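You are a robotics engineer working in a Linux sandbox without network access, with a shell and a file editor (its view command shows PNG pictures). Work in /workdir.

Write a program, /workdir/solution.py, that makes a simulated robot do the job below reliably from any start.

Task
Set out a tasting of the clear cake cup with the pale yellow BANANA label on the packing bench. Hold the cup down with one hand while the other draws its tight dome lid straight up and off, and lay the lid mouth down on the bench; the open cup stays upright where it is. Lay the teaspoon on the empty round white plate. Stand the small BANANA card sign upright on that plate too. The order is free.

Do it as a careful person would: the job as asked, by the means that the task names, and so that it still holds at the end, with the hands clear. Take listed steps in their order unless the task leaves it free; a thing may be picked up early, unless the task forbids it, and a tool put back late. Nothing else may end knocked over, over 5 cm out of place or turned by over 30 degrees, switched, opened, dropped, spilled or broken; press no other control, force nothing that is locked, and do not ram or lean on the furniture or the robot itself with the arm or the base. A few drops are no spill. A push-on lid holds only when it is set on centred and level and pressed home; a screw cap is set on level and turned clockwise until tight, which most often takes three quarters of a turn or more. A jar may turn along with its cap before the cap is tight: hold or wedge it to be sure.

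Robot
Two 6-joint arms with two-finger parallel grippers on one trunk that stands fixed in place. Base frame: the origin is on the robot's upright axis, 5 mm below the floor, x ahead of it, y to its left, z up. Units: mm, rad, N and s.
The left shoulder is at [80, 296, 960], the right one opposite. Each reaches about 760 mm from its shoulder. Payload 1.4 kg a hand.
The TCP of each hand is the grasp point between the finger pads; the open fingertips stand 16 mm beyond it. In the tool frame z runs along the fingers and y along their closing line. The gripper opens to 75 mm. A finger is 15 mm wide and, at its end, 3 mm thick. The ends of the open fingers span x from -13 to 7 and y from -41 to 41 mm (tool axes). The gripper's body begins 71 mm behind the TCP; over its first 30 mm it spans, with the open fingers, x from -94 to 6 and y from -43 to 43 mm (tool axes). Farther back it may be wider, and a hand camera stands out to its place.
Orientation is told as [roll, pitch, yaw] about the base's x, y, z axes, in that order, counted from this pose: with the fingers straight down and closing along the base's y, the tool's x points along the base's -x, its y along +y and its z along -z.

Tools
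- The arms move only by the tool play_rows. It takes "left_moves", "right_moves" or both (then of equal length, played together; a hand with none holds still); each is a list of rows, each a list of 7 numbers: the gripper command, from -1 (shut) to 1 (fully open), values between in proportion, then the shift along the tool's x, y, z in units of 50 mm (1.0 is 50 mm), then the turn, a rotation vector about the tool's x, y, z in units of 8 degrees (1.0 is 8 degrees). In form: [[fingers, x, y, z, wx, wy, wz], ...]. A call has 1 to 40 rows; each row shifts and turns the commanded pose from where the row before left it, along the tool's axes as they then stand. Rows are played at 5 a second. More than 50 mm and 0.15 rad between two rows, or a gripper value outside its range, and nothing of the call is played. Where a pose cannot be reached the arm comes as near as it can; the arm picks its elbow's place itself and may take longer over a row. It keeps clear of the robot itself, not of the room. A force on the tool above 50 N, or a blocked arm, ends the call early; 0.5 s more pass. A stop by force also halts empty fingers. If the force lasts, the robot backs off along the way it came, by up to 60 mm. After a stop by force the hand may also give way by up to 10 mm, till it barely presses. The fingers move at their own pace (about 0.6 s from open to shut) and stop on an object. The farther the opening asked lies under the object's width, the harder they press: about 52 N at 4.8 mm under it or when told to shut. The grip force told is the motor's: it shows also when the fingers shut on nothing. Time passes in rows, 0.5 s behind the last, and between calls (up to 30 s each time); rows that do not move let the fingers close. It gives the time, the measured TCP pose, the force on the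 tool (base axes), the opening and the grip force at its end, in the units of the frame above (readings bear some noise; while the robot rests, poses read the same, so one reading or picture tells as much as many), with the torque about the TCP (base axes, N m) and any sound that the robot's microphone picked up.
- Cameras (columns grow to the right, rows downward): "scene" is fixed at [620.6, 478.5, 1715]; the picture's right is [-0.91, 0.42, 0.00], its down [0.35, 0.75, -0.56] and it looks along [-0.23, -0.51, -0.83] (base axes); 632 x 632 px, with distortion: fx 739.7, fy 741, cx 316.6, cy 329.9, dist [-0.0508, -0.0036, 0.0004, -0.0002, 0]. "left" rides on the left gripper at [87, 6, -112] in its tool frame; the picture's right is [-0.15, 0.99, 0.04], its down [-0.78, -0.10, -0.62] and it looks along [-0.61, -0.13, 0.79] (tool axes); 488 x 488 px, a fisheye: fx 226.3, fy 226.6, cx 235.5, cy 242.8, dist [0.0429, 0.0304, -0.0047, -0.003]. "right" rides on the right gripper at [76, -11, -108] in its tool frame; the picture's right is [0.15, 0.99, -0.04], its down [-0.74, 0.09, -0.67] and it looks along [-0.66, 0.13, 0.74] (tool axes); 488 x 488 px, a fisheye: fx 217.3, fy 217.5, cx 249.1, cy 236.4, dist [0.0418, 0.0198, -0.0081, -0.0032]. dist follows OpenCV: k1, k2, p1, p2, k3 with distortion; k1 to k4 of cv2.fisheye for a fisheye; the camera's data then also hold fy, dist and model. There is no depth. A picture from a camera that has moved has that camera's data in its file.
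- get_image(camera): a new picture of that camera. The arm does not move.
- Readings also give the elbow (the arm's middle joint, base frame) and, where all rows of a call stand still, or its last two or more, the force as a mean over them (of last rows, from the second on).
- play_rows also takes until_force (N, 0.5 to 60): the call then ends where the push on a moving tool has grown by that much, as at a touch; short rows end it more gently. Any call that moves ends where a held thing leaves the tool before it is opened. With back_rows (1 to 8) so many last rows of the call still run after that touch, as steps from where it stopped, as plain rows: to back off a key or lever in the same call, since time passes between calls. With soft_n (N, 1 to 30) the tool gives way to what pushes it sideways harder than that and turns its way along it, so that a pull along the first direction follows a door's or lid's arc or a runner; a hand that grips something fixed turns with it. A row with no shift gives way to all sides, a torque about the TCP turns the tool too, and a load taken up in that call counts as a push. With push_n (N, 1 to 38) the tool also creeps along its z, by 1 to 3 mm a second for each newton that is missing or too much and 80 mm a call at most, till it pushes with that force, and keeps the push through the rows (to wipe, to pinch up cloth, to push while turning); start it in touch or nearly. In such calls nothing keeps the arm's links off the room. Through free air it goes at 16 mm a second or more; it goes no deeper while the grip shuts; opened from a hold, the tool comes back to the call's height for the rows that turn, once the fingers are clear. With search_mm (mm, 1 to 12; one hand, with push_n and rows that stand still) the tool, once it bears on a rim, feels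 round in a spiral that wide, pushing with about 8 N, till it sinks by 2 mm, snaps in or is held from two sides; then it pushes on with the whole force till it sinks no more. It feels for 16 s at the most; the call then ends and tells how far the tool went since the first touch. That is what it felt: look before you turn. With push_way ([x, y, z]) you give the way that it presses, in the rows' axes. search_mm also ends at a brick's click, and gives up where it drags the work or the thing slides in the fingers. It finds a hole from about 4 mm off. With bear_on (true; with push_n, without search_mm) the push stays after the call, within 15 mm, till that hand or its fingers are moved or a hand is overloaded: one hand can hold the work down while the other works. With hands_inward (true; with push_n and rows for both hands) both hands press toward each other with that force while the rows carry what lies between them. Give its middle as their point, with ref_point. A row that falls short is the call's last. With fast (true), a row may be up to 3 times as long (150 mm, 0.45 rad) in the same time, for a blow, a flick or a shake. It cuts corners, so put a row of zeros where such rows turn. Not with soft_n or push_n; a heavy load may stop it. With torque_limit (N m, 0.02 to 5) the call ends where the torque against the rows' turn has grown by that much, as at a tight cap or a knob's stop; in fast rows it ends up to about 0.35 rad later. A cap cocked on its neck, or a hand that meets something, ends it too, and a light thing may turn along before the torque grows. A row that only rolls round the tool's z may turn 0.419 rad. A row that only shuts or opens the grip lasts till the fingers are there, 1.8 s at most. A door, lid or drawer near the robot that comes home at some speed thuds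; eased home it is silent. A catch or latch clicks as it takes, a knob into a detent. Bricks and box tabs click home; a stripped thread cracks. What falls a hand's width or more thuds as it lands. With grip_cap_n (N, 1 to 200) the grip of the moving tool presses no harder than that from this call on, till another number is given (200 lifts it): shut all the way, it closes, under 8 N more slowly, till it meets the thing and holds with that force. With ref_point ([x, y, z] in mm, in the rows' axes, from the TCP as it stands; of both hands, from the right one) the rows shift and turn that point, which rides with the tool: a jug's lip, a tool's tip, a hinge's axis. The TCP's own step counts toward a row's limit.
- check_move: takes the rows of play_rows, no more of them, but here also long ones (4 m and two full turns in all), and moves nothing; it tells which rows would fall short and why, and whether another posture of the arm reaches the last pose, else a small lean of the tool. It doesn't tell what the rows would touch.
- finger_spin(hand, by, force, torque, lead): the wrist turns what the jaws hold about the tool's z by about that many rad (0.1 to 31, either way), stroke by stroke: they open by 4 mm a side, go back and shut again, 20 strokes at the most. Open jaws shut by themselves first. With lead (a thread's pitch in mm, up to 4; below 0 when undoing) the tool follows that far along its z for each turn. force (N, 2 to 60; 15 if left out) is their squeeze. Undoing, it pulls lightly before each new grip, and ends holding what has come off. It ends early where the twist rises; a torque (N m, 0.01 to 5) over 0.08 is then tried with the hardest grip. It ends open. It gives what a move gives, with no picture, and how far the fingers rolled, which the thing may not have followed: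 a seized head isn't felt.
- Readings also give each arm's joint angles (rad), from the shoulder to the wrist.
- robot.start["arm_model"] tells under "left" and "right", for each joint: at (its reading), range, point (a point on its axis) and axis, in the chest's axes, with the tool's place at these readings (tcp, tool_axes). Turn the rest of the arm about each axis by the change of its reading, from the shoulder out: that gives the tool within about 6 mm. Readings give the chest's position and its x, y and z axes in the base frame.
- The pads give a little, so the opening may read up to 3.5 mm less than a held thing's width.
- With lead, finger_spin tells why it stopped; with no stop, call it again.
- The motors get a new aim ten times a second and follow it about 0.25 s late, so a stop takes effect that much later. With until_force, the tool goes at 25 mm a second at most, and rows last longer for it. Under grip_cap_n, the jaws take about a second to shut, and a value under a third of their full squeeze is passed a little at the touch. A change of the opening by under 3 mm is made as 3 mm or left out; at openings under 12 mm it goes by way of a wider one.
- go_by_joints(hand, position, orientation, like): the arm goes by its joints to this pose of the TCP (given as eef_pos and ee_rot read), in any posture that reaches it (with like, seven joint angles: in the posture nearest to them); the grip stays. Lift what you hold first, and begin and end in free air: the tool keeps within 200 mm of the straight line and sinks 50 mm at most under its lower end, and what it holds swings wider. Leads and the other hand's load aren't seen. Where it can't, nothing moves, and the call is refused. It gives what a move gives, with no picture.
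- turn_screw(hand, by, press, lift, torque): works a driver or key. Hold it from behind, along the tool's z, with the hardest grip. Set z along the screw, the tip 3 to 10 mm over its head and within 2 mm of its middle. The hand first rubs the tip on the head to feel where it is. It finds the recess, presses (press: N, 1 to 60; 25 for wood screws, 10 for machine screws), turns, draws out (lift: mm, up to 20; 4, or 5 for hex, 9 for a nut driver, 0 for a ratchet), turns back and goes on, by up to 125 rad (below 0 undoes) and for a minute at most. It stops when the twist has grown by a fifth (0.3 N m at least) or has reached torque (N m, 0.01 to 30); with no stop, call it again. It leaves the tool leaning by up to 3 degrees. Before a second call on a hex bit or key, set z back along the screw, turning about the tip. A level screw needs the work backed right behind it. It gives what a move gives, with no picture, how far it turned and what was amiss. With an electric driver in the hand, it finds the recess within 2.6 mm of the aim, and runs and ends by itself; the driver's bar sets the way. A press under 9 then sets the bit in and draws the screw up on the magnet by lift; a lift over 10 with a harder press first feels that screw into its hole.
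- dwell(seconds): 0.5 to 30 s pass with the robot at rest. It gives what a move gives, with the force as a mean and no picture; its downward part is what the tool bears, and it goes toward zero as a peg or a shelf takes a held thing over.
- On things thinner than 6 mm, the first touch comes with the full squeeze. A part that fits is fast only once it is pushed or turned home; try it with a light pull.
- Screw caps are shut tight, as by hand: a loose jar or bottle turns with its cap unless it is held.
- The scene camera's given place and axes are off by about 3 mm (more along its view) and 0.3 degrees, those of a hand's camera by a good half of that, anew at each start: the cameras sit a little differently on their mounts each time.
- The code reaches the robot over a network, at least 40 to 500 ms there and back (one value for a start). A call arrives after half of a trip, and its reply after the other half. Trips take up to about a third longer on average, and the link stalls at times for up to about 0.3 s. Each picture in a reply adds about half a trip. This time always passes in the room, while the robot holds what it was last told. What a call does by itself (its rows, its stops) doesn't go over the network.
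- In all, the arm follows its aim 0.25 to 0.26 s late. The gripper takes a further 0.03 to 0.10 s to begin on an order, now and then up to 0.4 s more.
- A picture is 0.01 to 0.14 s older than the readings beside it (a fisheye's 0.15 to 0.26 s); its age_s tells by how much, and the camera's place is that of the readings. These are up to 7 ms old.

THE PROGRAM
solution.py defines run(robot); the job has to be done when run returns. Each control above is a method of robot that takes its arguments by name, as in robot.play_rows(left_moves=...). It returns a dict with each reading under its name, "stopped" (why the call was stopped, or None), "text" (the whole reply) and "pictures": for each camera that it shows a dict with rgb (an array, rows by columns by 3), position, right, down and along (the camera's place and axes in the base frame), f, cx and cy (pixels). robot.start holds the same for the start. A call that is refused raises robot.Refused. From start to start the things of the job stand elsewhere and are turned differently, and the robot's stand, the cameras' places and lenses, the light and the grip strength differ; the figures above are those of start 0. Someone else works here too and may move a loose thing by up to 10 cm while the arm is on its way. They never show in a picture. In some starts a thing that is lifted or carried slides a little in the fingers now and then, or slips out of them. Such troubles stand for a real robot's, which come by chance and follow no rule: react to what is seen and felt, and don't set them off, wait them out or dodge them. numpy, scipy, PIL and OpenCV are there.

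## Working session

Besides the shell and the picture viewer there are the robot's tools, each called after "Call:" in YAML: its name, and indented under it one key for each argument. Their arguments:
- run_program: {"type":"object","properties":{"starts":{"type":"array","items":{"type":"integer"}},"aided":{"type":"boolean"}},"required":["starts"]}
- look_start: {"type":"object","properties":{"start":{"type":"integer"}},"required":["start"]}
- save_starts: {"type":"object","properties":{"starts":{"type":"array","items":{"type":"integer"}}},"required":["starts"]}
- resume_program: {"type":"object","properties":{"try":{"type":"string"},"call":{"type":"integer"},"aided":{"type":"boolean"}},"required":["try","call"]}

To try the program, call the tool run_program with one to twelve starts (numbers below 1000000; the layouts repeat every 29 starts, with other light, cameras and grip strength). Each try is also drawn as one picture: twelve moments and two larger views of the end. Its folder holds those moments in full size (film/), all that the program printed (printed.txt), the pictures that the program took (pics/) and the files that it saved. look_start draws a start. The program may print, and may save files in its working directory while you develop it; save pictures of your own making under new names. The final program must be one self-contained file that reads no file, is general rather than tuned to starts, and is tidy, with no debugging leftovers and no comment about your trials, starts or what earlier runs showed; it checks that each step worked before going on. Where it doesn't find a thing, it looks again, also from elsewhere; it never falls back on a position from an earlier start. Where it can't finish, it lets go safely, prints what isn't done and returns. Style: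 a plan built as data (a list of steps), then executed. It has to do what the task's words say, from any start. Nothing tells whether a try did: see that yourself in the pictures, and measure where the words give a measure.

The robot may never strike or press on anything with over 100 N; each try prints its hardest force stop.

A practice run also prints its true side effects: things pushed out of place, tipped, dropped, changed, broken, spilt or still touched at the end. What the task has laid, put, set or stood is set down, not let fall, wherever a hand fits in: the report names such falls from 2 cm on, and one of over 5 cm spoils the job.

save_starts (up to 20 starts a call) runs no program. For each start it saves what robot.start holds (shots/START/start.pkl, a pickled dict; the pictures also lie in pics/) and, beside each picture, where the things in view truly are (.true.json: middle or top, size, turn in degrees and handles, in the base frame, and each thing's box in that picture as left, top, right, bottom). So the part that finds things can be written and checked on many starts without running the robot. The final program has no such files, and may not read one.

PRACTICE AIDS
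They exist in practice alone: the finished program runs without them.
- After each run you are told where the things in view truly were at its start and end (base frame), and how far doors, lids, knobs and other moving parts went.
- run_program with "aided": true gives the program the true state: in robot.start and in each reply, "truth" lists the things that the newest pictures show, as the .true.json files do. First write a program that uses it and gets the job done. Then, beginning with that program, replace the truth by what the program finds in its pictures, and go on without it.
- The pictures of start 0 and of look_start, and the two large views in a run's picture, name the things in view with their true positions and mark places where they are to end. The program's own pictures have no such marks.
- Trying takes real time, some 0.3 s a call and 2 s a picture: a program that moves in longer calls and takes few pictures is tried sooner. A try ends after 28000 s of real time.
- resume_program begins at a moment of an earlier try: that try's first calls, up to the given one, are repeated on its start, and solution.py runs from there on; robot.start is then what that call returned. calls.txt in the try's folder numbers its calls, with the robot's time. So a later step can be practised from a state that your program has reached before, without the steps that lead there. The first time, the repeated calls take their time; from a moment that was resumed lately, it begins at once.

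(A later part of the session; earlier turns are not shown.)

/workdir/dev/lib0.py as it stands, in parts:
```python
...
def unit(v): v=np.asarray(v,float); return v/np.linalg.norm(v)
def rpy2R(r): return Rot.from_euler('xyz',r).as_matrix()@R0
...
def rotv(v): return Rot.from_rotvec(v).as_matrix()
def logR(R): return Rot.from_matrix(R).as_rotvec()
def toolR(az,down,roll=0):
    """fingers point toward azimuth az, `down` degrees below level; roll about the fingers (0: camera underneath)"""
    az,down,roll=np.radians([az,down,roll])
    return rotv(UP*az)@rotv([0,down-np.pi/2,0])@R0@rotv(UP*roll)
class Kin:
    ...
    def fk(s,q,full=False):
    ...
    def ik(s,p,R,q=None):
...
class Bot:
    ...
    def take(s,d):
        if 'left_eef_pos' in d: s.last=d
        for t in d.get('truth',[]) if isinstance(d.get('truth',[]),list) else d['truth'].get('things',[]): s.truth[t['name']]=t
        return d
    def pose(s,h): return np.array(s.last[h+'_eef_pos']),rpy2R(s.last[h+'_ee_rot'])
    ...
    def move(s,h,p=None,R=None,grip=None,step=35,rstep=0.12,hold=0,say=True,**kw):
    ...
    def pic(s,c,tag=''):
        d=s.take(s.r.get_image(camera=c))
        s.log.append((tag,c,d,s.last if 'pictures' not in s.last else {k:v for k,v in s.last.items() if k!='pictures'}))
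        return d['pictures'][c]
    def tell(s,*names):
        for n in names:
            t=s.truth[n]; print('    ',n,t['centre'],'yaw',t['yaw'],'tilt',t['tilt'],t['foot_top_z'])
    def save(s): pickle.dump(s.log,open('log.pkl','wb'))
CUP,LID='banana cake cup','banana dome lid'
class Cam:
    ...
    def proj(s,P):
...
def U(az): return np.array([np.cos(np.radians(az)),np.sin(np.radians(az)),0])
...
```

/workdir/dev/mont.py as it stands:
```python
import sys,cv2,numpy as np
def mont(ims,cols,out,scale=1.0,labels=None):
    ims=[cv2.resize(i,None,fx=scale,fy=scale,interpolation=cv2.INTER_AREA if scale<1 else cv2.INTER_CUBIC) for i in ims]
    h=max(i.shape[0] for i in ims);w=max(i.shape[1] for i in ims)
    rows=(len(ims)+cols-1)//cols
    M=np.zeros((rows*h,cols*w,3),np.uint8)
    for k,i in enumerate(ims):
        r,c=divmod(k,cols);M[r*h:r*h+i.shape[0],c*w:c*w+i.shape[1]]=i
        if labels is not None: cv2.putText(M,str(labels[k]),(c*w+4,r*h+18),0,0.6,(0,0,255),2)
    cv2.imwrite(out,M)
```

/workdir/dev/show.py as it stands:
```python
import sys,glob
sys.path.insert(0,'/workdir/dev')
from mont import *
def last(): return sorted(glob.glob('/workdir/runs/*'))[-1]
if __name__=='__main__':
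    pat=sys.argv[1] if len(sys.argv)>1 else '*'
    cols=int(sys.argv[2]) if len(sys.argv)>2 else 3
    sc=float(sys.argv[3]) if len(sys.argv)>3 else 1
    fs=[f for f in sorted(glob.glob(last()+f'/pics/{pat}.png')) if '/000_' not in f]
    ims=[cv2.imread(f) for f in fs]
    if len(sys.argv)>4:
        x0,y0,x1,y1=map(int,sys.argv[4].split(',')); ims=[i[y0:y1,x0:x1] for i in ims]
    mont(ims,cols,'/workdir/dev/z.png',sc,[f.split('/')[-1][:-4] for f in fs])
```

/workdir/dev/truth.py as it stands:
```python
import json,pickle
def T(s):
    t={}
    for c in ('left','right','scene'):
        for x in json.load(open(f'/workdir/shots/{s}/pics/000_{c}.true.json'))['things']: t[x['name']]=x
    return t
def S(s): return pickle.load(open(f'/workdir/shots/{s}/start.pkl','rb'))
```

View /workdir/dev/z.png

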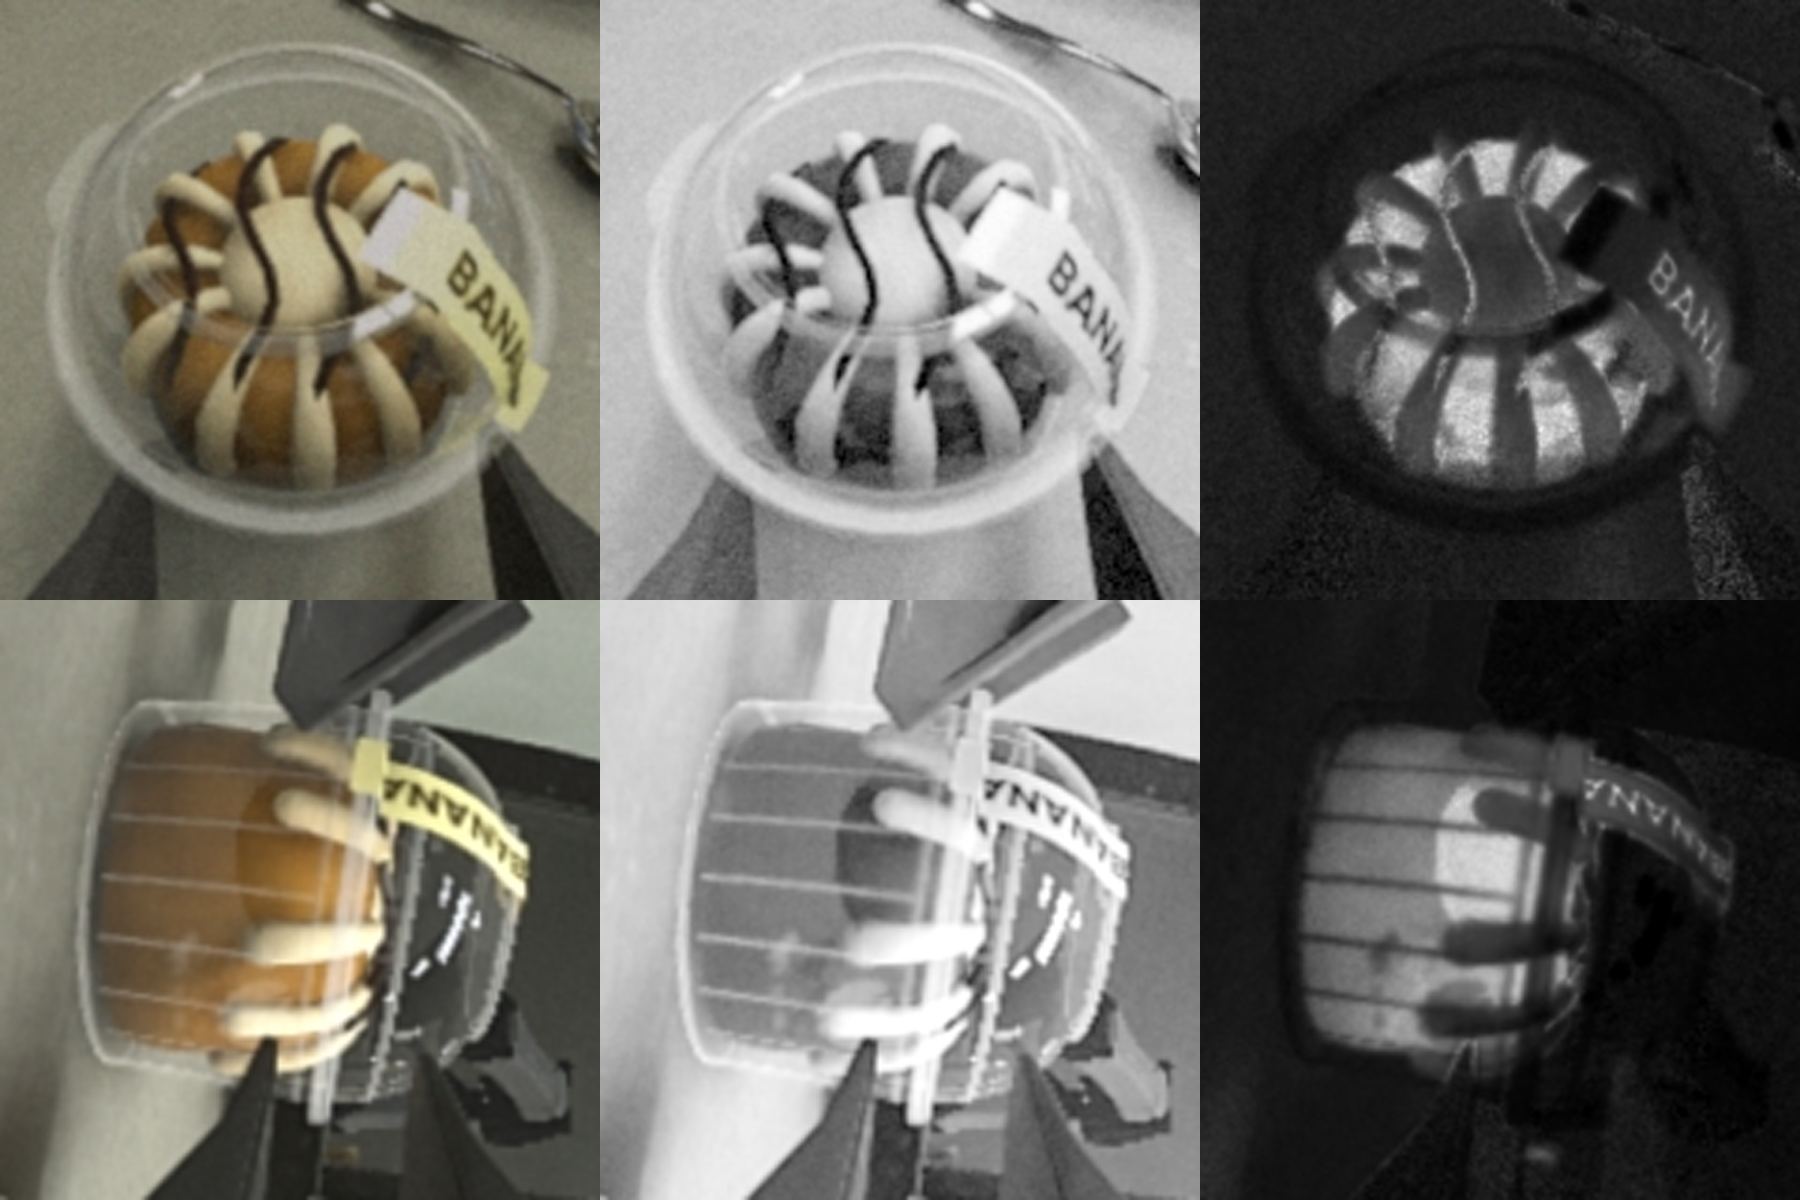

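```bash
cd /workdir/dev && cat > vis0.py <<'E'
def sample(img,uv):
    uv=np.asarray(uv,np.float32); sh=uv.shape[:-1]; q=uv.reshape(-1,sh[-1],2)
    return cv2.remap(img,q[...,0],q[...,1],cv2.INTER_LINEAR,borderMode=cv2.BORDER_REPLICATE).reshape(sh+img.shape[2:])
def layers(cam):
    if not hasattr(cam,'lay'):
        f=np.log(cv2.GaussianBlur(cam.rgb.astype(np.float32),(0,0),0.7)+12)
        cam.lay=dict(blue=f[...,2].copy(),warm=f[...,0]-f[...,2],green=f[...,1].copy(),yellow=2*f[...,1]-1.5*f[...,2])
    return cam.lay
def lathe(profile,n=72):
    a=np.arange(n)*2*np.pi/n
    return np.concatenate([np.c_[r*np.cos(a),r*np.sin(a),np.full(n,z)] for r,z in profile])
def along(P,step):
    s=np.r_[0,np.cumsum(np.linalg.norm(np.diff(P,axis=0),axis=1))]; t=np.arange(step/2,s[-1],step)
    at=lambda t:np.stack([np.interp(t,s,P[:,k]) for k in range(3)],1)
    return at(t),at(t+step/3)-at(t-step/3)
def flat(P,eye):
    z=unit(-eye+[0,0,30]); x=unit(np.cross([0.01,0.02,1],z)); y=np.cross(z,x); D=P-eye
    return (1000*np.c_[D@x,D@y]/(D@z)[:,None]).astype(np.float32)
def outline(P,eye,step):
    i=cv2.convexHull(flat(P,eye),returnPoints=False)[:,0]
    return along(P[np.r_[i,i[0]]],step)
def outside(e,P,eye,margin=8):
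    hull=cv2.convexHull(flat(P,eye)); k=np.array([cv2.pointPolygonTest(hull,(float(a),float(b)),True)<-margin for a,b in flat(e[0],eye)])
    return e[0][k],e[1][k]
G=dict(fr=54.,f0=56.,f1=61.,c0=46.5,c1=49.5,tr=28.,tz=92.,lw=8.,k0=38,k1=42,k2=42.5,k3=40,k4=33,l0=94.,l1=88.,l2=43.5,l3=48.,l4=50.)
def cup_edges(eye,G=G):
    fl=lathe([(G['fr'],G['f0']),(G['fr'],G['f1']-1),(G['fr']-1,G['f1'])])
    E=[(*outline(fl,eye,4),'blue','step',.05,1.)]
    E.append((*outside(outline(lathe([(G['c0']-2,0),(G['c0'],2),(G['c1'],56)]),eye,4),fl,eye),'blue','step',.05,1.))
    E.append((*outline(lathe([(G['k0'],4),(G['k1'],12),(G['k2'],35),(G['k3'],50),(G['k4'],60),(22,64)]),eye,4),'warm','step',.15,.6))
    t=lathe([(G['tr'],G['tz'])]); E.append((*along(np.r_[t,t[:1]],4),'blue','ridge',.04,.6))
    pr=np.array([(17,G['l0']),(27,G['l0']),(36,G['l1']),(G['l2'],80),(G['l3'],71),(G['l4'],63)])
    for sg in (1,-1):
        P,T=along(np.c_[pr[:,0],np.full(6,sg*G['lw']),pr[:,1]],2.5)
        face=np.sum(np.cross(T,[0,1,0])/np.linalg.norm(T,axis=1)[:,None]*(eye-P),1)/np.linalg.norm(eye-P,axis=1)
        k=np.abs(face)>.2
        E.append((P[k],(-sg*T*np.sign(face)[:,None])[k],'yellow','step',.15,1.))
    return E
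def fit(cam,edges,p,R,sig,rounds=(1,.3,.12),view_err=0.06):
    """sig: sigma for shift (3) and turn (3) in base axes"""
    lay=layers(cam); rng=np.random.default_rng(0); p=np.array(p,float); tot=np.zeros(6)
    d=p-cam.p; A=np.r_[np.array([np.cross(e,d) for e in np.eye(3)]).T,np.eye(3)]*view_err
    C0=np.diag(np.square(sig))+A@A.T; W=np.linalg.inv(C0)
    for scale in rounds:
        E=edges(R.T@(cam.p-p)); Js=[];PK=[];ST=[];info=[]
        for P,T,ch,kind,c0,w in E:
            if len(P)==0: continue
            X=P@R.T; uv=cam.proj(p+X); t=cam.proj(p+X+T@R.T*.1)-uv; t/=np.linalg.norm(t,axis=1)[:,None]+1e-9
            n=np.c_[t[:,1],-t[:,0]]
            g=np.stack([np.sum((cam.proj(p+X+e*.1)-uv)*n,1)*10 for e in np.eye(3)],1); Js.append(np.c_[g,np.cross(X,g)]); info.append((uv,n,ch,kind,c0,w))
        J=np.concatenate(Js); L=int(np.clip(2.5*scale*np.median(np.sqrt(np.sum(J@C0*J,1))),5,60)); s=np.arange(-L-3,L+3.1,.5)
        resp=[]
        for uv,n,ch,kind,c0,w in info:
            tt=np.c_[-n[:,1],n[:,0]]
            v=np.mean([sample(lay[ch],uv[:,None]+k*tt[:,None]+s[None,:,None]*n[:,None]) for k in (-1.3,0,1.3)],0)
            e=v[:,3:-7]-v[:,7:-3] if kind=='step' else v[:,5:-5]-np.maximum(v[:,:-10],v[:,10:])
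            pk=(e[:,1:-1]>=e[:,:-2])&(e[:,1:-1]>e[:,2:])&(e[:,1:-1]>0)
            x=e[:,1:-1]/c0; resp.append(w*pk*x*x/(1+x*x))
        resp=np.concatenate(resp).astype(np.float32); N=resp.shape[1]; idx=np.arange(len(J))[None]*N
        mu=np.zeros(6); C=C0*scale**2
        for it in range(14):
            blur=max(0.7,0.35*np.median(np.sqrt(np.sum(J@C*J,1))))*2
            F=resp.copy()
            for k in range(1,min(int(2.5*blur)+1,N)):
                a=np.exp(-.5*(k/blur)**2); np.maximum(F[:,k:],resp[:,:-k]*a,out=F[:,k:]); np.maximum(F[:,:-k],resp[:,k:]*a,out=F[:,:-k])
            F[:,0]=F[:,-1]=0; F=F.ravel()
            D=mu+rng.standard_normal((500,6))@np.linalg.cholesky(C).T; D[0]=mu
            x=np.clip((D@J.T+L)*2,0,N-1.001); i=x.astype(int); fr=x-i; V=F[idx+i]*(1-fr)+F[idx+i+1]*fr
            sc=V.sum(1)-.5*np.sum((D+tot)@W*(D+tot),1)
            el=D[np.argsort(-sc)[:50]]; dd=el-(el.mean(0)*.6+mu*.4); C=dd.T@dd/len(el)+C*.05; mu=el.mean(0)
        p=p+mu[:3]; R=rotv(mu[3:])@R; tot+=mu
    cuts=np.cumsum([len(i[0]) for i in info])[:-1]
    return p,R,np.array([v.mean()/i[5] for v,i in zip(np.split(V[0],cuts),info)])
def draw(cam,edges,p,R,S=3,size=450):
    im=cv2.resize(cam.rgb[...,::-1],None,fx=S,fy=S,interpolation=cv2.INTER_CUBIC); A=[]
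    for e in edges(R.T@(cam.p-p)):
        for u in (cam.proj(p+e[0]@R.T)+.5)*S: cv2.circle(im,(int(u[0]),int(u[1])),1,(0,0,255),-1); A.append(u)
    A=np.array(A); c=(A.max(0)+A.min(0))/2; r=int(np.ptp(A,axis=0).max()*1.2)
    return cv2.resize(cv2.getRectSubPix(im,(r,r),tuple(c)),(size,size),interpolation=cv2.INTER_AREA)
def truecup(t): return np.r_[t['centre'][:2],t['foot_top_z'][0]+.5],rotv(UP*np.radians(t['yaw']-90))
def fitcup(cam,p,R): return fit(cam,cup_edges,p,R,[7,7,7,.03,.03,.1],view_err=.04)
E
cat > a5.py <<'E'
from lib0 import *
from mont import *
exec(open('vis0.py').read())
ims=[]
for r,ks in (('003_start0',(1,2)),('004_start0',(0,1)),('005_start0',(0,3,6)),('006_start0',(0,1,2)),('007_start0',(0,1,2))):
    L=pickle.load(open(f'../runs/{r}/log.pkl','rb'))
    for k in ks:
        tag,c,d,last=L[k]; cam=Cam(d['pictures'][c]); t=[x for x in d['truth'] if x['name']==CUP][0]
        p0,Ra=truecup(t); t0=time.time(); p,R,q=fitcup(cam,p0,Ra)
        Rt=rpy2R(last[c+'_ee_rot']); y=R.T@Rt[:,1]
        print(r,k,c,p-p0,np.degrees(logR(R@Ra.T)),q*100,'tcp',R.T@(last[c+'_eef_pos']-p),'y az/el',np.degrees([np.arctan2(y[1],y[0]),np.arcsin(y[2])]),round(time.time()-t0,2))
        ims.append(draw(cam,cup_edges,p,R,size=380))
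mont(ims,5,'z.png')
E
python3 a5.py
```

```text
003_start0 1 left [-6.2  6.2 -0.3] [3.2 1.8 2.6] [60.2 89.8 12.2 18.8  4.  10.2] tcp [ 31.2  -4.4 148.3] y az/el [-94.   -3.2] 0.08
003_start0 2 right [-2.1  4.7  5.5] [2.  0.1 2.4] [48.  50.6 17.8 34.2  2.9  0. ] tcp [62.7 93.6 80.5] y az/el [-103.8   84.7] 0.06
004_start0 0 left [-2.2  9.5 -2.9] [4.3 1.  3.4] [46.5 79.2 11.8  5.   3.5 12.2] tcp [ -1.6   3.1 104.4] y az/el [-91.1  -3.9] 0.07
004_start0 1 right [0.9 5.  5.2] [ 0.9 -0.7  7.2] [54.8 56.  14.1 34.6 10.   0. ] tcp [ 93.8 117.3  98.9] y az/el [-127.8   78.3] 0.06
005_start0 0 left [-3.9 -5.1 -6.7] [ 4.8  0.2 -6. ] [52.8 14.  30.   4.5  4.3] tcp [ 26.7 -35.3  46.6] y az/el [37.6  2.5] 0.06
005_start0 3 left [-5.6 -5.  -4.2] [ 3.8 -0.3  1.2] [51.8  8.3 15.3  0.5  4.7] tcp [  5.7 -46.   38.2] y az/el [11.7  1.8] 0.06
005_start0 6 left [-8.  -5.6 -5.2] [ 3.4  0.4 -3.3] [55.8  6.8 17.5  1.5  3.4] tcp [  4.3 -54.7  20.3] y az/el [15.5 -2. ] 0.06
006_start0 0 left [-4.7 -4.1 -6.2] [ 5.   0.  -0.6] [59.4  8.3 21.7  0.7  4. ] tcp [ 22.5 -43.1  46.3] y az/el [32.6  1.7] 0.06
006_start0 1 right [-0.3  6.   4.4] [ 1.1 -1.2  8.3] [57.6 59.2 13.  16.5  6.4  6.3] tcp [65.7 69.6 83.2] y az/el [-136.    68.1] 0.06
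006_start0 2 right [-1.5  5.5  3.3] [ 0.7 -1.1  7.5] [62.9 57.8  5.6 19.3 14.6 18.6] tcp [41.4 47.  74.8] y az/el [-135.5   68.9] 0.07
007_start0 0 left [-1.  -6.8 -9.5] [ 3.1 -2.3  3.3] [54.5 14.7  8.1  1.9  9.2] tcp [ 26.5 -45.   47.6] y az/el [28.6  2.7] 0.07
007_start0 1 right [6.6 6.3 4. ] [ 0.9 -0.4  2.9] [60.5 43.4 14.6 13.8  4.5  5.4] tcp [63.9 72.7 62.9] y az/el [-122.    86.4] 0.08
007_start0 2 right [5.4 5.8 4. ] [ 1.1 -1.   3.3] [64.5 42.1 10.1 22.   9.8  3.8] tcp [48.4 53.3 62.7] y az/el [-127.8   86.8] 0.07
```

View /workdir/dev/z.png

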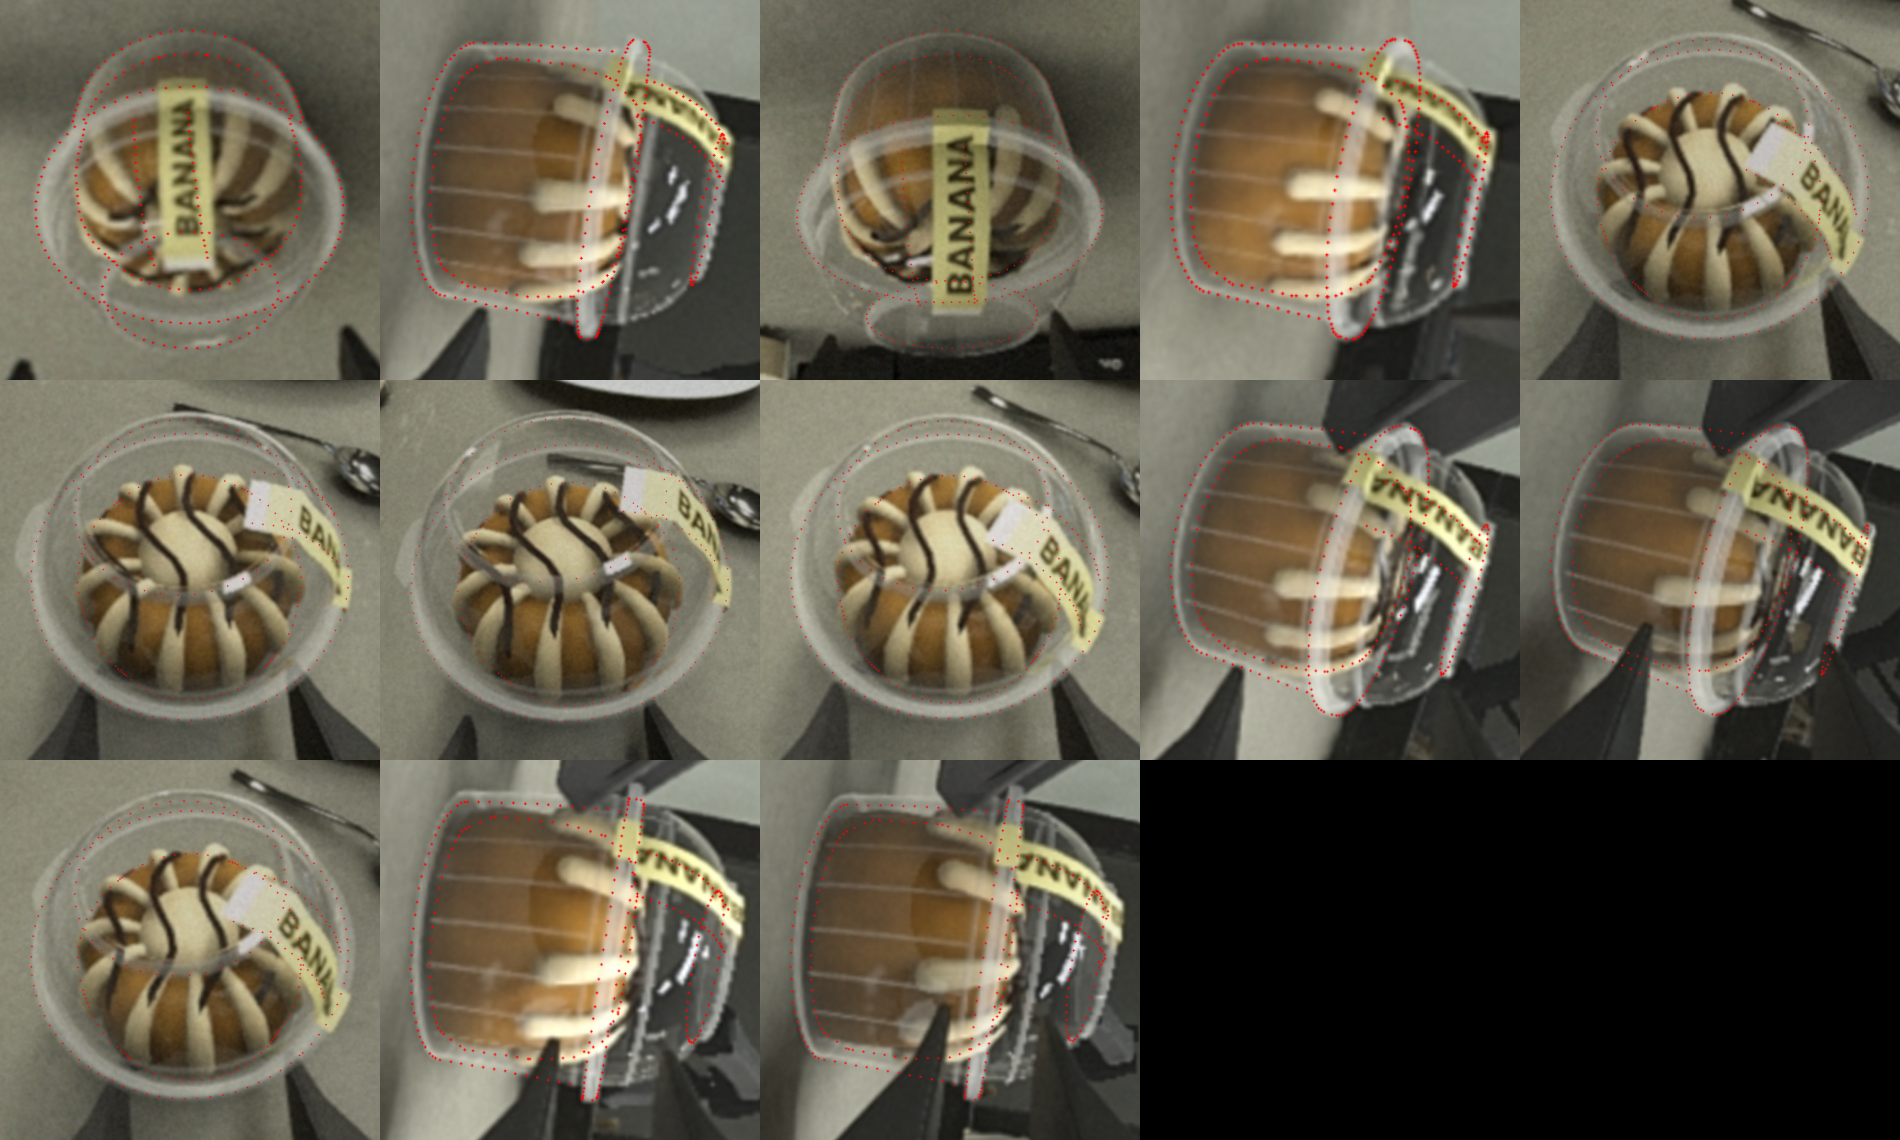

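```bash
cd /workdir/dev && sed -i 's/(-sg\*T\*np.sign(face)/(sg*T*np.sign(face)/' vis0.py && cat > a6.py <<'E'
from lib0 import *
from mont import *
from truth import *
exec(open('vis0.py').read())
V=[]
for r,ks in (('003_start0',(1,2)),('004_start0',(0,1,4)),('005_start0',(0,3,6)),('006_start0',(0,1,2)),('007_start0',(0,1,2))):
    L=pickle.load(open(f'../runs/{r}/log.pkl','rb'))
    for k in ks:
        tag,c,d,last=L[k]; cam=Cam(d['pictures'][c]); t=[x for x in d['truth'] if x['name']==CUP][0]
        V.append([cam,*fitcup(cam,*truecup(t))[:2]])
def total(G,keep=False):
    s=0
    for v in V:
        p,R,q=fit(v[0],lambda e:cup_edges(e,G),v[1],v[2],[7,7,7,.03,.03,.1],rounds=(.2,),view_err=.04); s+=q.sum()+2*q[0]
        if keep: v[1:]=p,R
    return s
for st in (1.5,1.5,1,.7,.4):
    total(G,True);best=total(G)
    for k in G:
        if k in('fr',):continue
        for d in (st,-st):
            s=total({**G,k:G[k]+d})
            if s>best: best=s;G[k]+=d;break
    print(round(best,2),{k:round(v,1) for k,v in G.items()},flush=True)
o=[]
for s in range(40):
    cam=Cam(S(s)['pictures']['scene']);p0,Ra=truecup(T(s)[CUP]);p,R,q=fit(cam,cup_edges,p0,Ra,[8,8,8,.01,.01,.1],view_err=.003)
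    sc=np.arange(.94,1.061,.01)
    qq=[fit(cam,lambda e:[(x[0]*k,*x[1:]) for x in cup_edges(e/k)],p,R,[3,3,3,.01,.01,.1],rounds=(.5,),view_err=.001)[2][0] for k in sc] if s%3==0 else [0]
    o.append(np.r_[p-p0,np.degrees(logR(R@Ra.T))[2],sc[np.argmax(qq)]*100])
o=np.array(o);print(np.median(o,0),o.std(0),o[::3,4])
E
timeout 570 python3 a6.py
```

```text
46.93 {'fr': 54.0, 'f0': 54.5, 'f1': 59.5, 'c0': 46.5, 'c1': 51.0, 'tr': 28.0, 'tz': 92.0, 'lw': 8.0, 'k0': 38, 'k1': 40.5, 'k2': 41.0, 'k3': 40, 'k4': 31.5, 'l0': 94.0, 'l1': 88.0, 'l2': 43.5, 'l3': 48.0, 'l4': 50.0}
47.98 {'fr': 54.0, 'f0': 54.5, 'f1': 59.5, 'c0': 46.5, 'c1': 49.5, 'tr': 28.0, 'tz': 92.0, 'lw': 8.0, 'k0': 38, 'k1': 40.5, 'k2': 41.0, 'k3': 38.5, 'k4': 30.0, 'l0': 95.5, 'l1': 88.0, 'l2': 43.5, 'l3': 48.0, 'l4': 50.0}
48.36 {'fr': 54.0, 'f0': 54.5, 'f1': 59.5, 'c0': 46.5, 'c1': 50.5, 'tr': 28.0, 'tz': 92.0, 'lw': 8.0, 'k0': 38, 'k1': 40.5, 'k2': 40.0, 'k3': 37.5, 'k4': 31.0, 'l0': 94.5, 'l1': 88.0, 'l2': 43.5, 'l3': 48.0, 'l4': 50.0}
49.19 {'fr': 54.0, 'f0': 54.5, 'f1': 59.5, 'c0': 46.5, 'c1': 49.8, 'tr': 28.0, 'tz': 92.0, 'lw': 7.3, 'k0': 38, 'k1': 39.8, 'k2': 40.0, 'k3': 37.5, 'k4': 31.0, 'l0': 95.2, 'l1': 88.0, 'l2': 43.5, 'l3': 48.0, 'l4': 50.7}
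49.55 {'fr': 54.0, 'f0': 54.5, 'f1': 59.5, 'c0': 46.5, 'c1': 49.8, 'tr': 28.0, 'tz': 92.4, 'lw': 7.3, 'k0': 37.6, 'k1': 39.8, 'k2': 40.0, 'k3': 37.5, 'k4': 30.6, 'l0': 94.8, 'l1': 88.0, 'l2': 43.5, 'l3': 48.0, 'l4': 50.7}
[ 2.1 -0.2  9.3 -2.2 94. ] [5.6 6.9 6.  3.1 3. ] [100. 101. 101. 101. 101. 100. 100. 100. 100. 100.  99. 100.  99. 101.]
```

```bash
cd /workdir/dev && sed -i "s/^G=dict.*/G=dict(fr=54.,f0=54.8,f1=59.8,c0=46.5,c1=49.8,tr=28.,tz=92.4,lw=7.4,k0=37.6,k1=39.8,k2=40,k3=37.5,k4=30.6,l0=94.8,l1=88.,l2=43.5,l3=48.,l4=50.7)/" vis0.py && cat >> vis0.py <<'E'
def see(b,h,say=True):
    cam=Cam(b.pic(h)); p,R,q=fitcup(cam,*truecup(b.truth[CUP])); pm,Rm=b.pose(h); y=R.T@Rm[:,1]; z=R.T@Rm[:,2]; x=R.T@Rm[:,0]
    az=np.arctan2(z[1],z[0]); 
    if h=='left': az=np.arctan2(y[1],y[0])+np.pi/2*np.sign(x[2])
    rel=rotv(-UP*az)@R.T@(pm-p); t=b.truth[CUP]
    if say: print(f"  {h} tcp{rel} az{np.degrees(az):.1f} pitch{np.degrees(np.arcsin(-z[2])):.1f} roll{np.degrees(np.arcsin((y if h=='left' else x)[2])):.1f} q{(q*100).astype(int)} true{t['centre']} {t['yaw']} {t['tilt']}")
    return p,R
def goto(b,h,p,R,step=10,n=2,**kw):
    off=getattr(b,'off',{}); b.off=off
    b.move(h,p+off.get(h,0),R,step=step,say=False,**kw)
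    for i in range(n):
        e=p-b.pose(h)[0]
        if np.linalg.norm(e)<1.5: break
        b.move(h,b.cmd[h][0]+0.7*e,say=False)
def quiet(b,h,tag=''):
    d=b.last; print(f"  {tag} t{d['time']:.1f} z{d[h+'_eef_pos'][2]} Fz{d[h+'_wrist_force'][2]} w{d[h+'_width']} g{d[h+'_grip_force']}",(d['stopped'] or '')[:60])
E
cat > e6.py <<'E'
def run(robot):
    b=Bot(robot); h='left'
    b.move(h,b.cmd[h][0]+[0,0,130],say=False)
    c,Rc=truecup(b.truth[CUP])
    az=-61;u=U(az);Rl=toolR(az,48,180)
    b.move(h,c-u*110+UP*110,toolR(az,60,-90),say=False)
    b.move(h,c-u*110+UP*110,Rl,say=False)
    for A,caps in ((126,(4,8,16,30,200)),(126,(4,12))):
        c,Rc=see(b,h,False)
        for dist in (62,52,46,43):
            goto(b,h,c+Rc@(-U(A)*dist+UP*42),Rc@toolR(A,45,180)); c,Rc=see(b,h,dist<50)
        for cap in caps:
            b.move(h,grip=0,grip_cap_n=cap,say=False); quiet(b,h,cap)
            b.take(robot.dwell(seconds=3)); quiet(b,h)
        see(b,h)
        for i in range(5):
            b.move(h,b.cmd[h][0]-UP*10,step=5,say=False); quiet(b,h,'down')
        see(b,h)
        b.move(h,b.pose(h)[0],say=False)
        b.move(h,grip=75,say=False)
        b.move(h,b.cmd[h][0]-u*25,say=False)
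    b.save()
E
cat lib0.py vis0.py e6.py > ../solution.py
```

```text
(no output)
```

Call:
run_program:
  starts: [0]
  aided: true

```text
start 0: the program ran to its end; ended at 83 s after 69 calls; force stops 0; side effects: none; picture: runs/008_start0/film.png
truly, at the start (base frame, mm): banana cake cup middle [512.0, 226.0, 933.0], turned -97.0 degrees; teaspoon middle [501.0, 105.0, 912.0], turned 168.0 degrees; side plate middle [521.0, -50.0, 915.0], turned 94.0 degrees; banana sign middle [604.0, -238.0, 929.0], turned 22.0 degrees; small banana cake middle [512.0, 226.0, 939.0], turned -69.0 degrees; banana dome lid middle [512.0, 226.0, 979.0], turned -97.0 degrees; left bench cupboard door middle [390.0, 166.0, 515.0], turned to 0.0 degrees (shut 0.0, open 108.0); right bench cupboard door middle [436.0, -398.0, 515.0], turned to 0.0 degrees (shut 0.0, open 108.0); spare silk sunflower middle [746.0, -275.0, 955.0], turned 95.0 degrees; bud pot middle [743.0, -276.0, 931.0], turned 95.0 degrees
truly, at the end (base frame, mm): banana cake cup middle [531.0, 204.0, 933.0], turned -101.0 degrees; teaspoon middle [501.0, 105.0, 912.0], turned 168.0 degrees; side plate middle [521.0, -50.0, 915.0], turned 94.0 degrees; banana sign middle [604.0, -238.0, 929.0], turned 22.0 degrees; small banana cake middle [530.0, 204.0, 939.0], turned -75.0 degrees; banana dome lid middle [531.0, 204.0, 979.0], turned -101.0 degrees; microwave door middle [778.0, 320.0, 1046.0], turned to 0.0 degrees (shut 0.0, open 100.0); microwave timer dial middle [769.0, 89.0, 1002.0], turned to 0.0 degrees (shut 0.0, open 300.0); glass of glaze middle [741.0, 12.0, 947.0], turned 112.0 degrees; microwave power dial middle [769.0, 89.0, 1099.0], turned to 180.0 degrees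 (shut 0.0, open 180.0); right bench cupboard door middle [436.0, -398.0, 515.0], turned to 0.0 degrees (shut 0.0, open 108.0); spare silk sunflower middle [746.0, -275.0, 955.0], turned 95.0 degrees; bud pot middle [743.0, -276.0, 931.0], turned 95.0 degrees; microwave turntable middle [943.0, 325.0, 953.0], turned to 0.0 degrees (shut 0.0, open 90.0)
truly, parts that move: left bench cupboard door turns from 0 (shut) to 108 (open) degrees: 0 at the start, 0 to 0 on the way, 0 at the end; right bench cupboard door turns from 0 (shut) to 108 (open) degrees: 0 at the start, 0 to 0 on the way, 0 at the end; microwave door turns from 0 (shut) to 100 (open) degrees: 0 at the start, 0 to 0 on the way, 0 at the end; microwave timer dial turns from 0 (shut) to 300 (open) degrees: 0 at the start, 0 to 0 on the way, 0 at the end; microwave power dial turns from 0 (shut) to 180 (open) degrees: 180 at the start, 180 to 180 on the way, 180 at the end; microwave turntable turns from 0 (shut) to 90 (open) degrees: 0 at the start, 0 to 0 on the way, 0 at the end
  left tcp[-46.1  -0.5  42.6] az125.7 pitch44.7 roll-1.0 q[53 19 25 26 28] true[512.0, 226.0, 933.0] -97.0 0
  left tcp[-44.   -1.1  43.2] az126.0 pitch45.6 roll-0.2 q[47 21 28 31 28] true[512.0, 226.0, 933.0] -97.0 0
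  4 t19.9 z946.9 Fz0.2 w69.5 g6.2 
   t23.5 z946.9 Fz0.6 w69.5 g5.8 
  8 t24.4 z946.9 Fz-0.4 w69.5 g5.9 
   t28.0 z946.9 Fz0.8 w69.5 g5.5 
  16 t29.4 z946.8 Fz0.8 w68.3 g13.4 
   t33.0 z946.8 Fz0.3 w68.3 g13.2 
  30 t34.4 z946.8 Fz0.0 w67.9 g29.4 
   t38.0 z946.8 Fz-0.6 w67.6 g28.9 
  200 t38.9 z946.9 Fz0.5 w66.9 g48.1 
   t42.5 z946.9 Fz0.5 w66.9 g47.6 
  left tcp[-43.7  -0.3  42.1] az128.3 pitch43.6 roll-0.4 q[52 15 22 38 24] true[512.0, 226.0, 933.0] -98.0 0
  down t43.8 z946.1 Fz3.7 w66.7 g47.5 
  down t44.9 z945.1 Fz4.8 w66.0 g43.6 
  down t46.4 z943.1 Fz6.5 w65.1 g48.8 
  down t47.5 z942.4 Fz8.5 w64.9 g48.7 
  down t48.6 z941.5 Fz10.7 w64.9 g47.3 
  left tcp[-44.7  -0.5  41.9] az128.2 pitch37.4 roll0.4 q[45 53 14 40 37 25] true[520.0, 215.0, 933.0] -99.0 1
  left tcp[-46.6  -1.1  44.6] az125.2 pitch45.2 roll-0.9 q[53 20 34 32 30] true[522.0, 215.0, 933.0] -99.0 0
  left tcp[-43.5  -0.4  42.3] az126.2 pitch45.2 roll-0.2 q[49 21 37 33 31] true[522.0, 215.0, 933.0] -99.0 0
  4 t64.5 z944.9 Fz0.4 w71.3 g2.8 
   t68.2 z944.9 Fz-0.3 w71.3 g3.1 
  12 t69.5 z945.0 Fz0.8 w69.7 g7.7 
   t73.2 z945.0 Fz-0.6 w69.7 g7.5 
  left tcp[-43.6  -0.7  41.6] az127.3 pitch44.9 roll-0.4 q[50 21 37 27 29] true[522.0, 214.0, 933.0] -100.0 0
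  down t74.5 z944.3 Fz3.3 w69.7 g7.4 
  down t75.5 z943.2 Fz5.5 w69.7 g7.1 
  down t77.1 z941.0 Fz6.1 w68.5 g11.0 
  down t78.2 z939.7 Fz8.1 w68.3 g9.4 
  down t79.2 z937.9 Fz9.7 w68.1 g8.3 
  left tcp[-45.3  -0.6  38.8] az126.5 pitch37.5 roll-2.3 q[44 86 13 26 35 25] true[530.0, 204.0, 933.0] -100.0 0
```

```bash
cd /workdir/dev && cat >> vis0.py <<'E'
def both(b,T,n):
    rows={h+'_moves':b.rows(h,*T[h],n) for h in T}
    d=b.take(b.r.play_rows(**rows))
    for h in T: b.cmd[h]=T[h]
    if d['stopped']:
        print(d['stopped'])
        if 'now the measured' in d['stopped']:
            for h in T: b.cmd[h]=b.pose(h)
    return d
E
cat > e7.py <<'E'
def run(robot):
    b=Bot(robot)
    K={h:Kin(robot.start['arm_model'][h],np.array(robot.start['chest position'])) for h in ('left','right')}
    for h in ('right','left'): b.move(h,b.cmd[h][0]+[0,0,130],say=False)
    c,Rc=truecup(b.truth[CUP])
    az=-61;u=U(az);Rl=toolR(az,48,180)
    b.move(h,c-u*110+UP*110,toolR(az,60,-90),say=False)
    b.move(h,c-u*110+UP*110,Rl,say=False)
    A=126
    c,Rc=see(b,h,False)
    for dist in (62,50,44,41):
        goto(b,h,c+Rc@(-U(A)*dist+UP*42),Rc@toolR(A,45,180)); c,Rc=see(b,h,dist<42)
    for cap in (4,30):
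        b.move(h,grip=0,grip_cap_n=cap,say=False); quiet(b,h,cap)
    h='right'
    c,Rc=truecup(b.truth[CUP])
    ar=np.degrees(np.arctan2(c[1]+300,c[0]-60)); v=U(ar); Rr=toolR(ar,2,90)
    b.move('right',c-v*166+UP*165,Rr,grip=22,say=False)
    b.move('right',c-v*100+UP*90,say=False)
    A=ar-(b.truth[CUP]['yaw']-90)
    c,Rc=see(b,h,False)
    for dist in (85,75,66,62):
        goto(b,h,c+Rc@(-U(A)*dist+UP*58.5-U(A+90)*-3),Rc@toolR(A,1,90)); c,Rc=see(b,h,dist<70)
    for cap in (5,200):
        b.move(h,grip=0,grip_cap_n=cap,say=False); quiet(b,h,cap)
    see(b,h)
    C=np.diag(1/np.array([80,80,1e9,80,12,12,12])/1000)
    base={h:b.cmd[h] for h in K}
    J={h:K[h].fk(b.last[h+'_joint angles'],True)[2] for h in K}
    D=[]
    for P in np.arange(2,21,1.5):
        T={}
        for h,sg in (('left',-1),('right',1)):
            d=J[h]@C@J[h].T@[0,0,sg*P,0,0,0]
            T[h]=(base[h][0]+d[:3],rotv(d[3:])@base[h][1])
        d=both(b,T,3)
        for h in K:
            q,_=K[h].ik(*b.cmd[h],b.last[h+'_joint angles']); D.append((h,q,b.last))
            quiet(b,h,f'{P} {h}')
        see(b,'right')
        if np.linalg.norm(np.subtract(b.truth[CUP]['centre'],b.truth[LID]['centre']))>52 or d['stopped']:break
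    b.tell(CUP,LID); print([(k,v) for k,v in d.items() if k not in robot.start])
    b.pic('left');b.pic('scene')
    b.save(); pickle.dump(D,open('D.pkl','wb'))
E
cat lib0.py vis0.py e7.py > ../solution.py
```

```text
(no output)
```

Call:
run_program:
  starts: [0]
  aided: true

```text
start 0: the program ran to its end; ended at 54 s after 52 calls; force stops 0; side effects: cup banana is still touched; cup banana/cap is still touched; picture: runs/009_start0/film.png
truly, at the start (base frame, mm): banana cake cup middle [512.0, 226.0, 933.0], turned -97.0 degrees; teaspoon middle [501.0, 105.0, 912.0], turned 168.0 degrees; side plate middle [521.0, -50.0, 915.0], turned 94.0 degrees; banana sign middle [604.0, -238.0, 929.0], turned 22.0 degrees; small banana cake middle [512.0, 226.0, 939.0], turned -69.0 degrees; banana dome lid middle [512.0, 226.0, 979.0], turned -97.0 degrees; left bench cupboard door middle [390.0, 166.0, 515.0], turned to 0.0 degrees (shut 0.0, open 108.0); right bench cupboard door middle [436.0, -398.0, 515.0], turned to 0.0 degrees (shut 0.0, open 108.0); spare silk sunflower middle [746.0, -275.0, 955.0], turned 95.0 degrees; bud pot middle [743.0, -276.0, 931.0], turned 95.0 degrees
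truly, at the end (base frame, mm): banana cake cup middle [518.0, 224.0, 933.0], turned -99.0 degrees; teaspoon middle [501.0, 105.0, 912.0], turned 167.0 degrees; side plate middle [521.0, -50.0, 915.0], turned 94.0 degrees; banana sign middle [604.0, -238.0, 929.0], turned 22.0 degrees; small banana cake middle [518.0, 224.0, 939.0], turned -73.0 degrees; banana dome lid middle [526.0, 231.0, 1014.0], turned -99.0 degrees; microwave door middle [778.0, 320.0, 1046.0], turned to 0.0 degrees (shut 0.0, open 100.0); microwave timer dial middle [769.0, 89.0, 1002.0], turned to 0.0 degrees (shut 0.0, open 300.0); microwave power dial middle [769.0, 89.0, 1099.0], turned to 180.0 degrees (shut 0.0, open 180.0); glass of glaze middle [741.0, 12.0, 947.0], turned 112.0 degrees; cream jug middle [738.0, -128.0, 955.0], turned -137.0 degrees
truly, parts that move: left bench cupboard door turns from 0 (shut) to 108 (open) degrees: 0 at the start, 0 to 0 on the way, 0 at the end; right bench cupboard door turns from 0 (shut) to 108 (open) degrees: 0 at the start, 0 to 0 on the way, 0 at the end; microwave door turns from 0 (shut) to 100 (open) degrees: 0 at the start, 0 to 0 on the way, 0 at the end; microwave timer dial turns from 0 (shut) to 300 (open) degrees: 0 at the start, 0 to 0 on the way, 0 at the end; microwave power dial turns from 0 (shut) to 180 (open) degrees: 180 at the start, 180 to 180 on the way, 180 at the end
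  left tcp[-41.7  -0.7  44.4] az125.1 pitch46.2 roll-0.5 q[54 25 31 28 33] true[512.0, 225.0, 933.0] -97.0 0
  4 t22.6 z946.4 Fz0.3 w70.2 g17.2 
  30 t24.0 z946.6 Fz-0.7 w69.0 g29.4 
  right tcp[-64.8   6.9  58.2] az-119.8 pitch6.5 roll1.2 q[67 41  8 31 53 52] true[515.0, 224.0, 933.0] -99.0 0
  right tcp[-67.4   5.5  53.8] az-121.4 pitch-0.6 roll-0.1 q[49 41 13 34 41 29] true[516.0, 225.0, 933.0] -99.0 0
  5 t45.5 z970.7 Fz2.6 w5.8 g6.7 
  200 t46.3 z970.9 Fz1.1 w5.1 g52.0 
  right tcp[-65.8   5.1  60.1] az-120.1 pitch0.3 roll3.5 q[40 35 14 11 35 54] true[517.0, 225.0, 934.0] -98.0 1
  2.0 left t47.9 z946.4 Fz2.9 w67.4 g27.4 
  2.0 right t47.9 z972.4 Fz-1.7 w4.8 g52.0 
  right tcp[-64.9   4.7  60.4] az-121.0 pitch0.2 roll3.6 q[43 37 15  7 31 53] true[517.0, 225.0, 934.0] -98.0 1
  3.5 left t49.4 z946.2 Fz4.5 w67.4 g26.9 
  3.5 right t49.4 z973.8 Fz-0.8 w4.8 g51.6 
  right tcp[-64.4   4.3  60.2] az-121.0 pitch-0.0 roll3.9 q[41 35 14  5 37 51] true[517.0, 225.0, 935.0] -98.0 2
  5.0 left t51.5 z946.0 Fz5.6 w66.7 g29.6 
  5.0 right t51.5 z977.2 Fz-2.0 w4.4 g52.7 
  right tcp[-67.7   4.5  57.9] az-122.4 pitch-5.1 roll3.6 q[43 45 17 38 44 37] true[518.0, 225.0, 937.0] -98.0 5
  6.5 left t53.0 z943.4 Fz6.3 w62.6 g27.9 
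  6.5 right t53.0 z1020.4 Fz-0.4 w2.1 g51.8 
  right tcp[-62.6   7.3 108.6] az-120.1 pitch-11.2 roll-1.4 q[64 46 16  5  2  3] true[518.0, 224.0, 933.0] -99.0 0
     banana cake cup [518.0, 224.0, 933.0] yaw -99.0 tilt 0 [904.0, 961.0]
     banana dome lid [526.0, 231.0, 1014.0] yaw -99.0 tilt 22 [971.0, 1057.0]
[("left joints allow a turn about the tool's z of", [4.014, -0.175]), ("right joints allow a turn about the tool's z of", [0.349, -3.491]), ('heard', 'pop')]
```

```bash
cd /workdir && python3 dev/show.py '*right' 6 0.9 100,40,400,300
```

```text
(no output)
```

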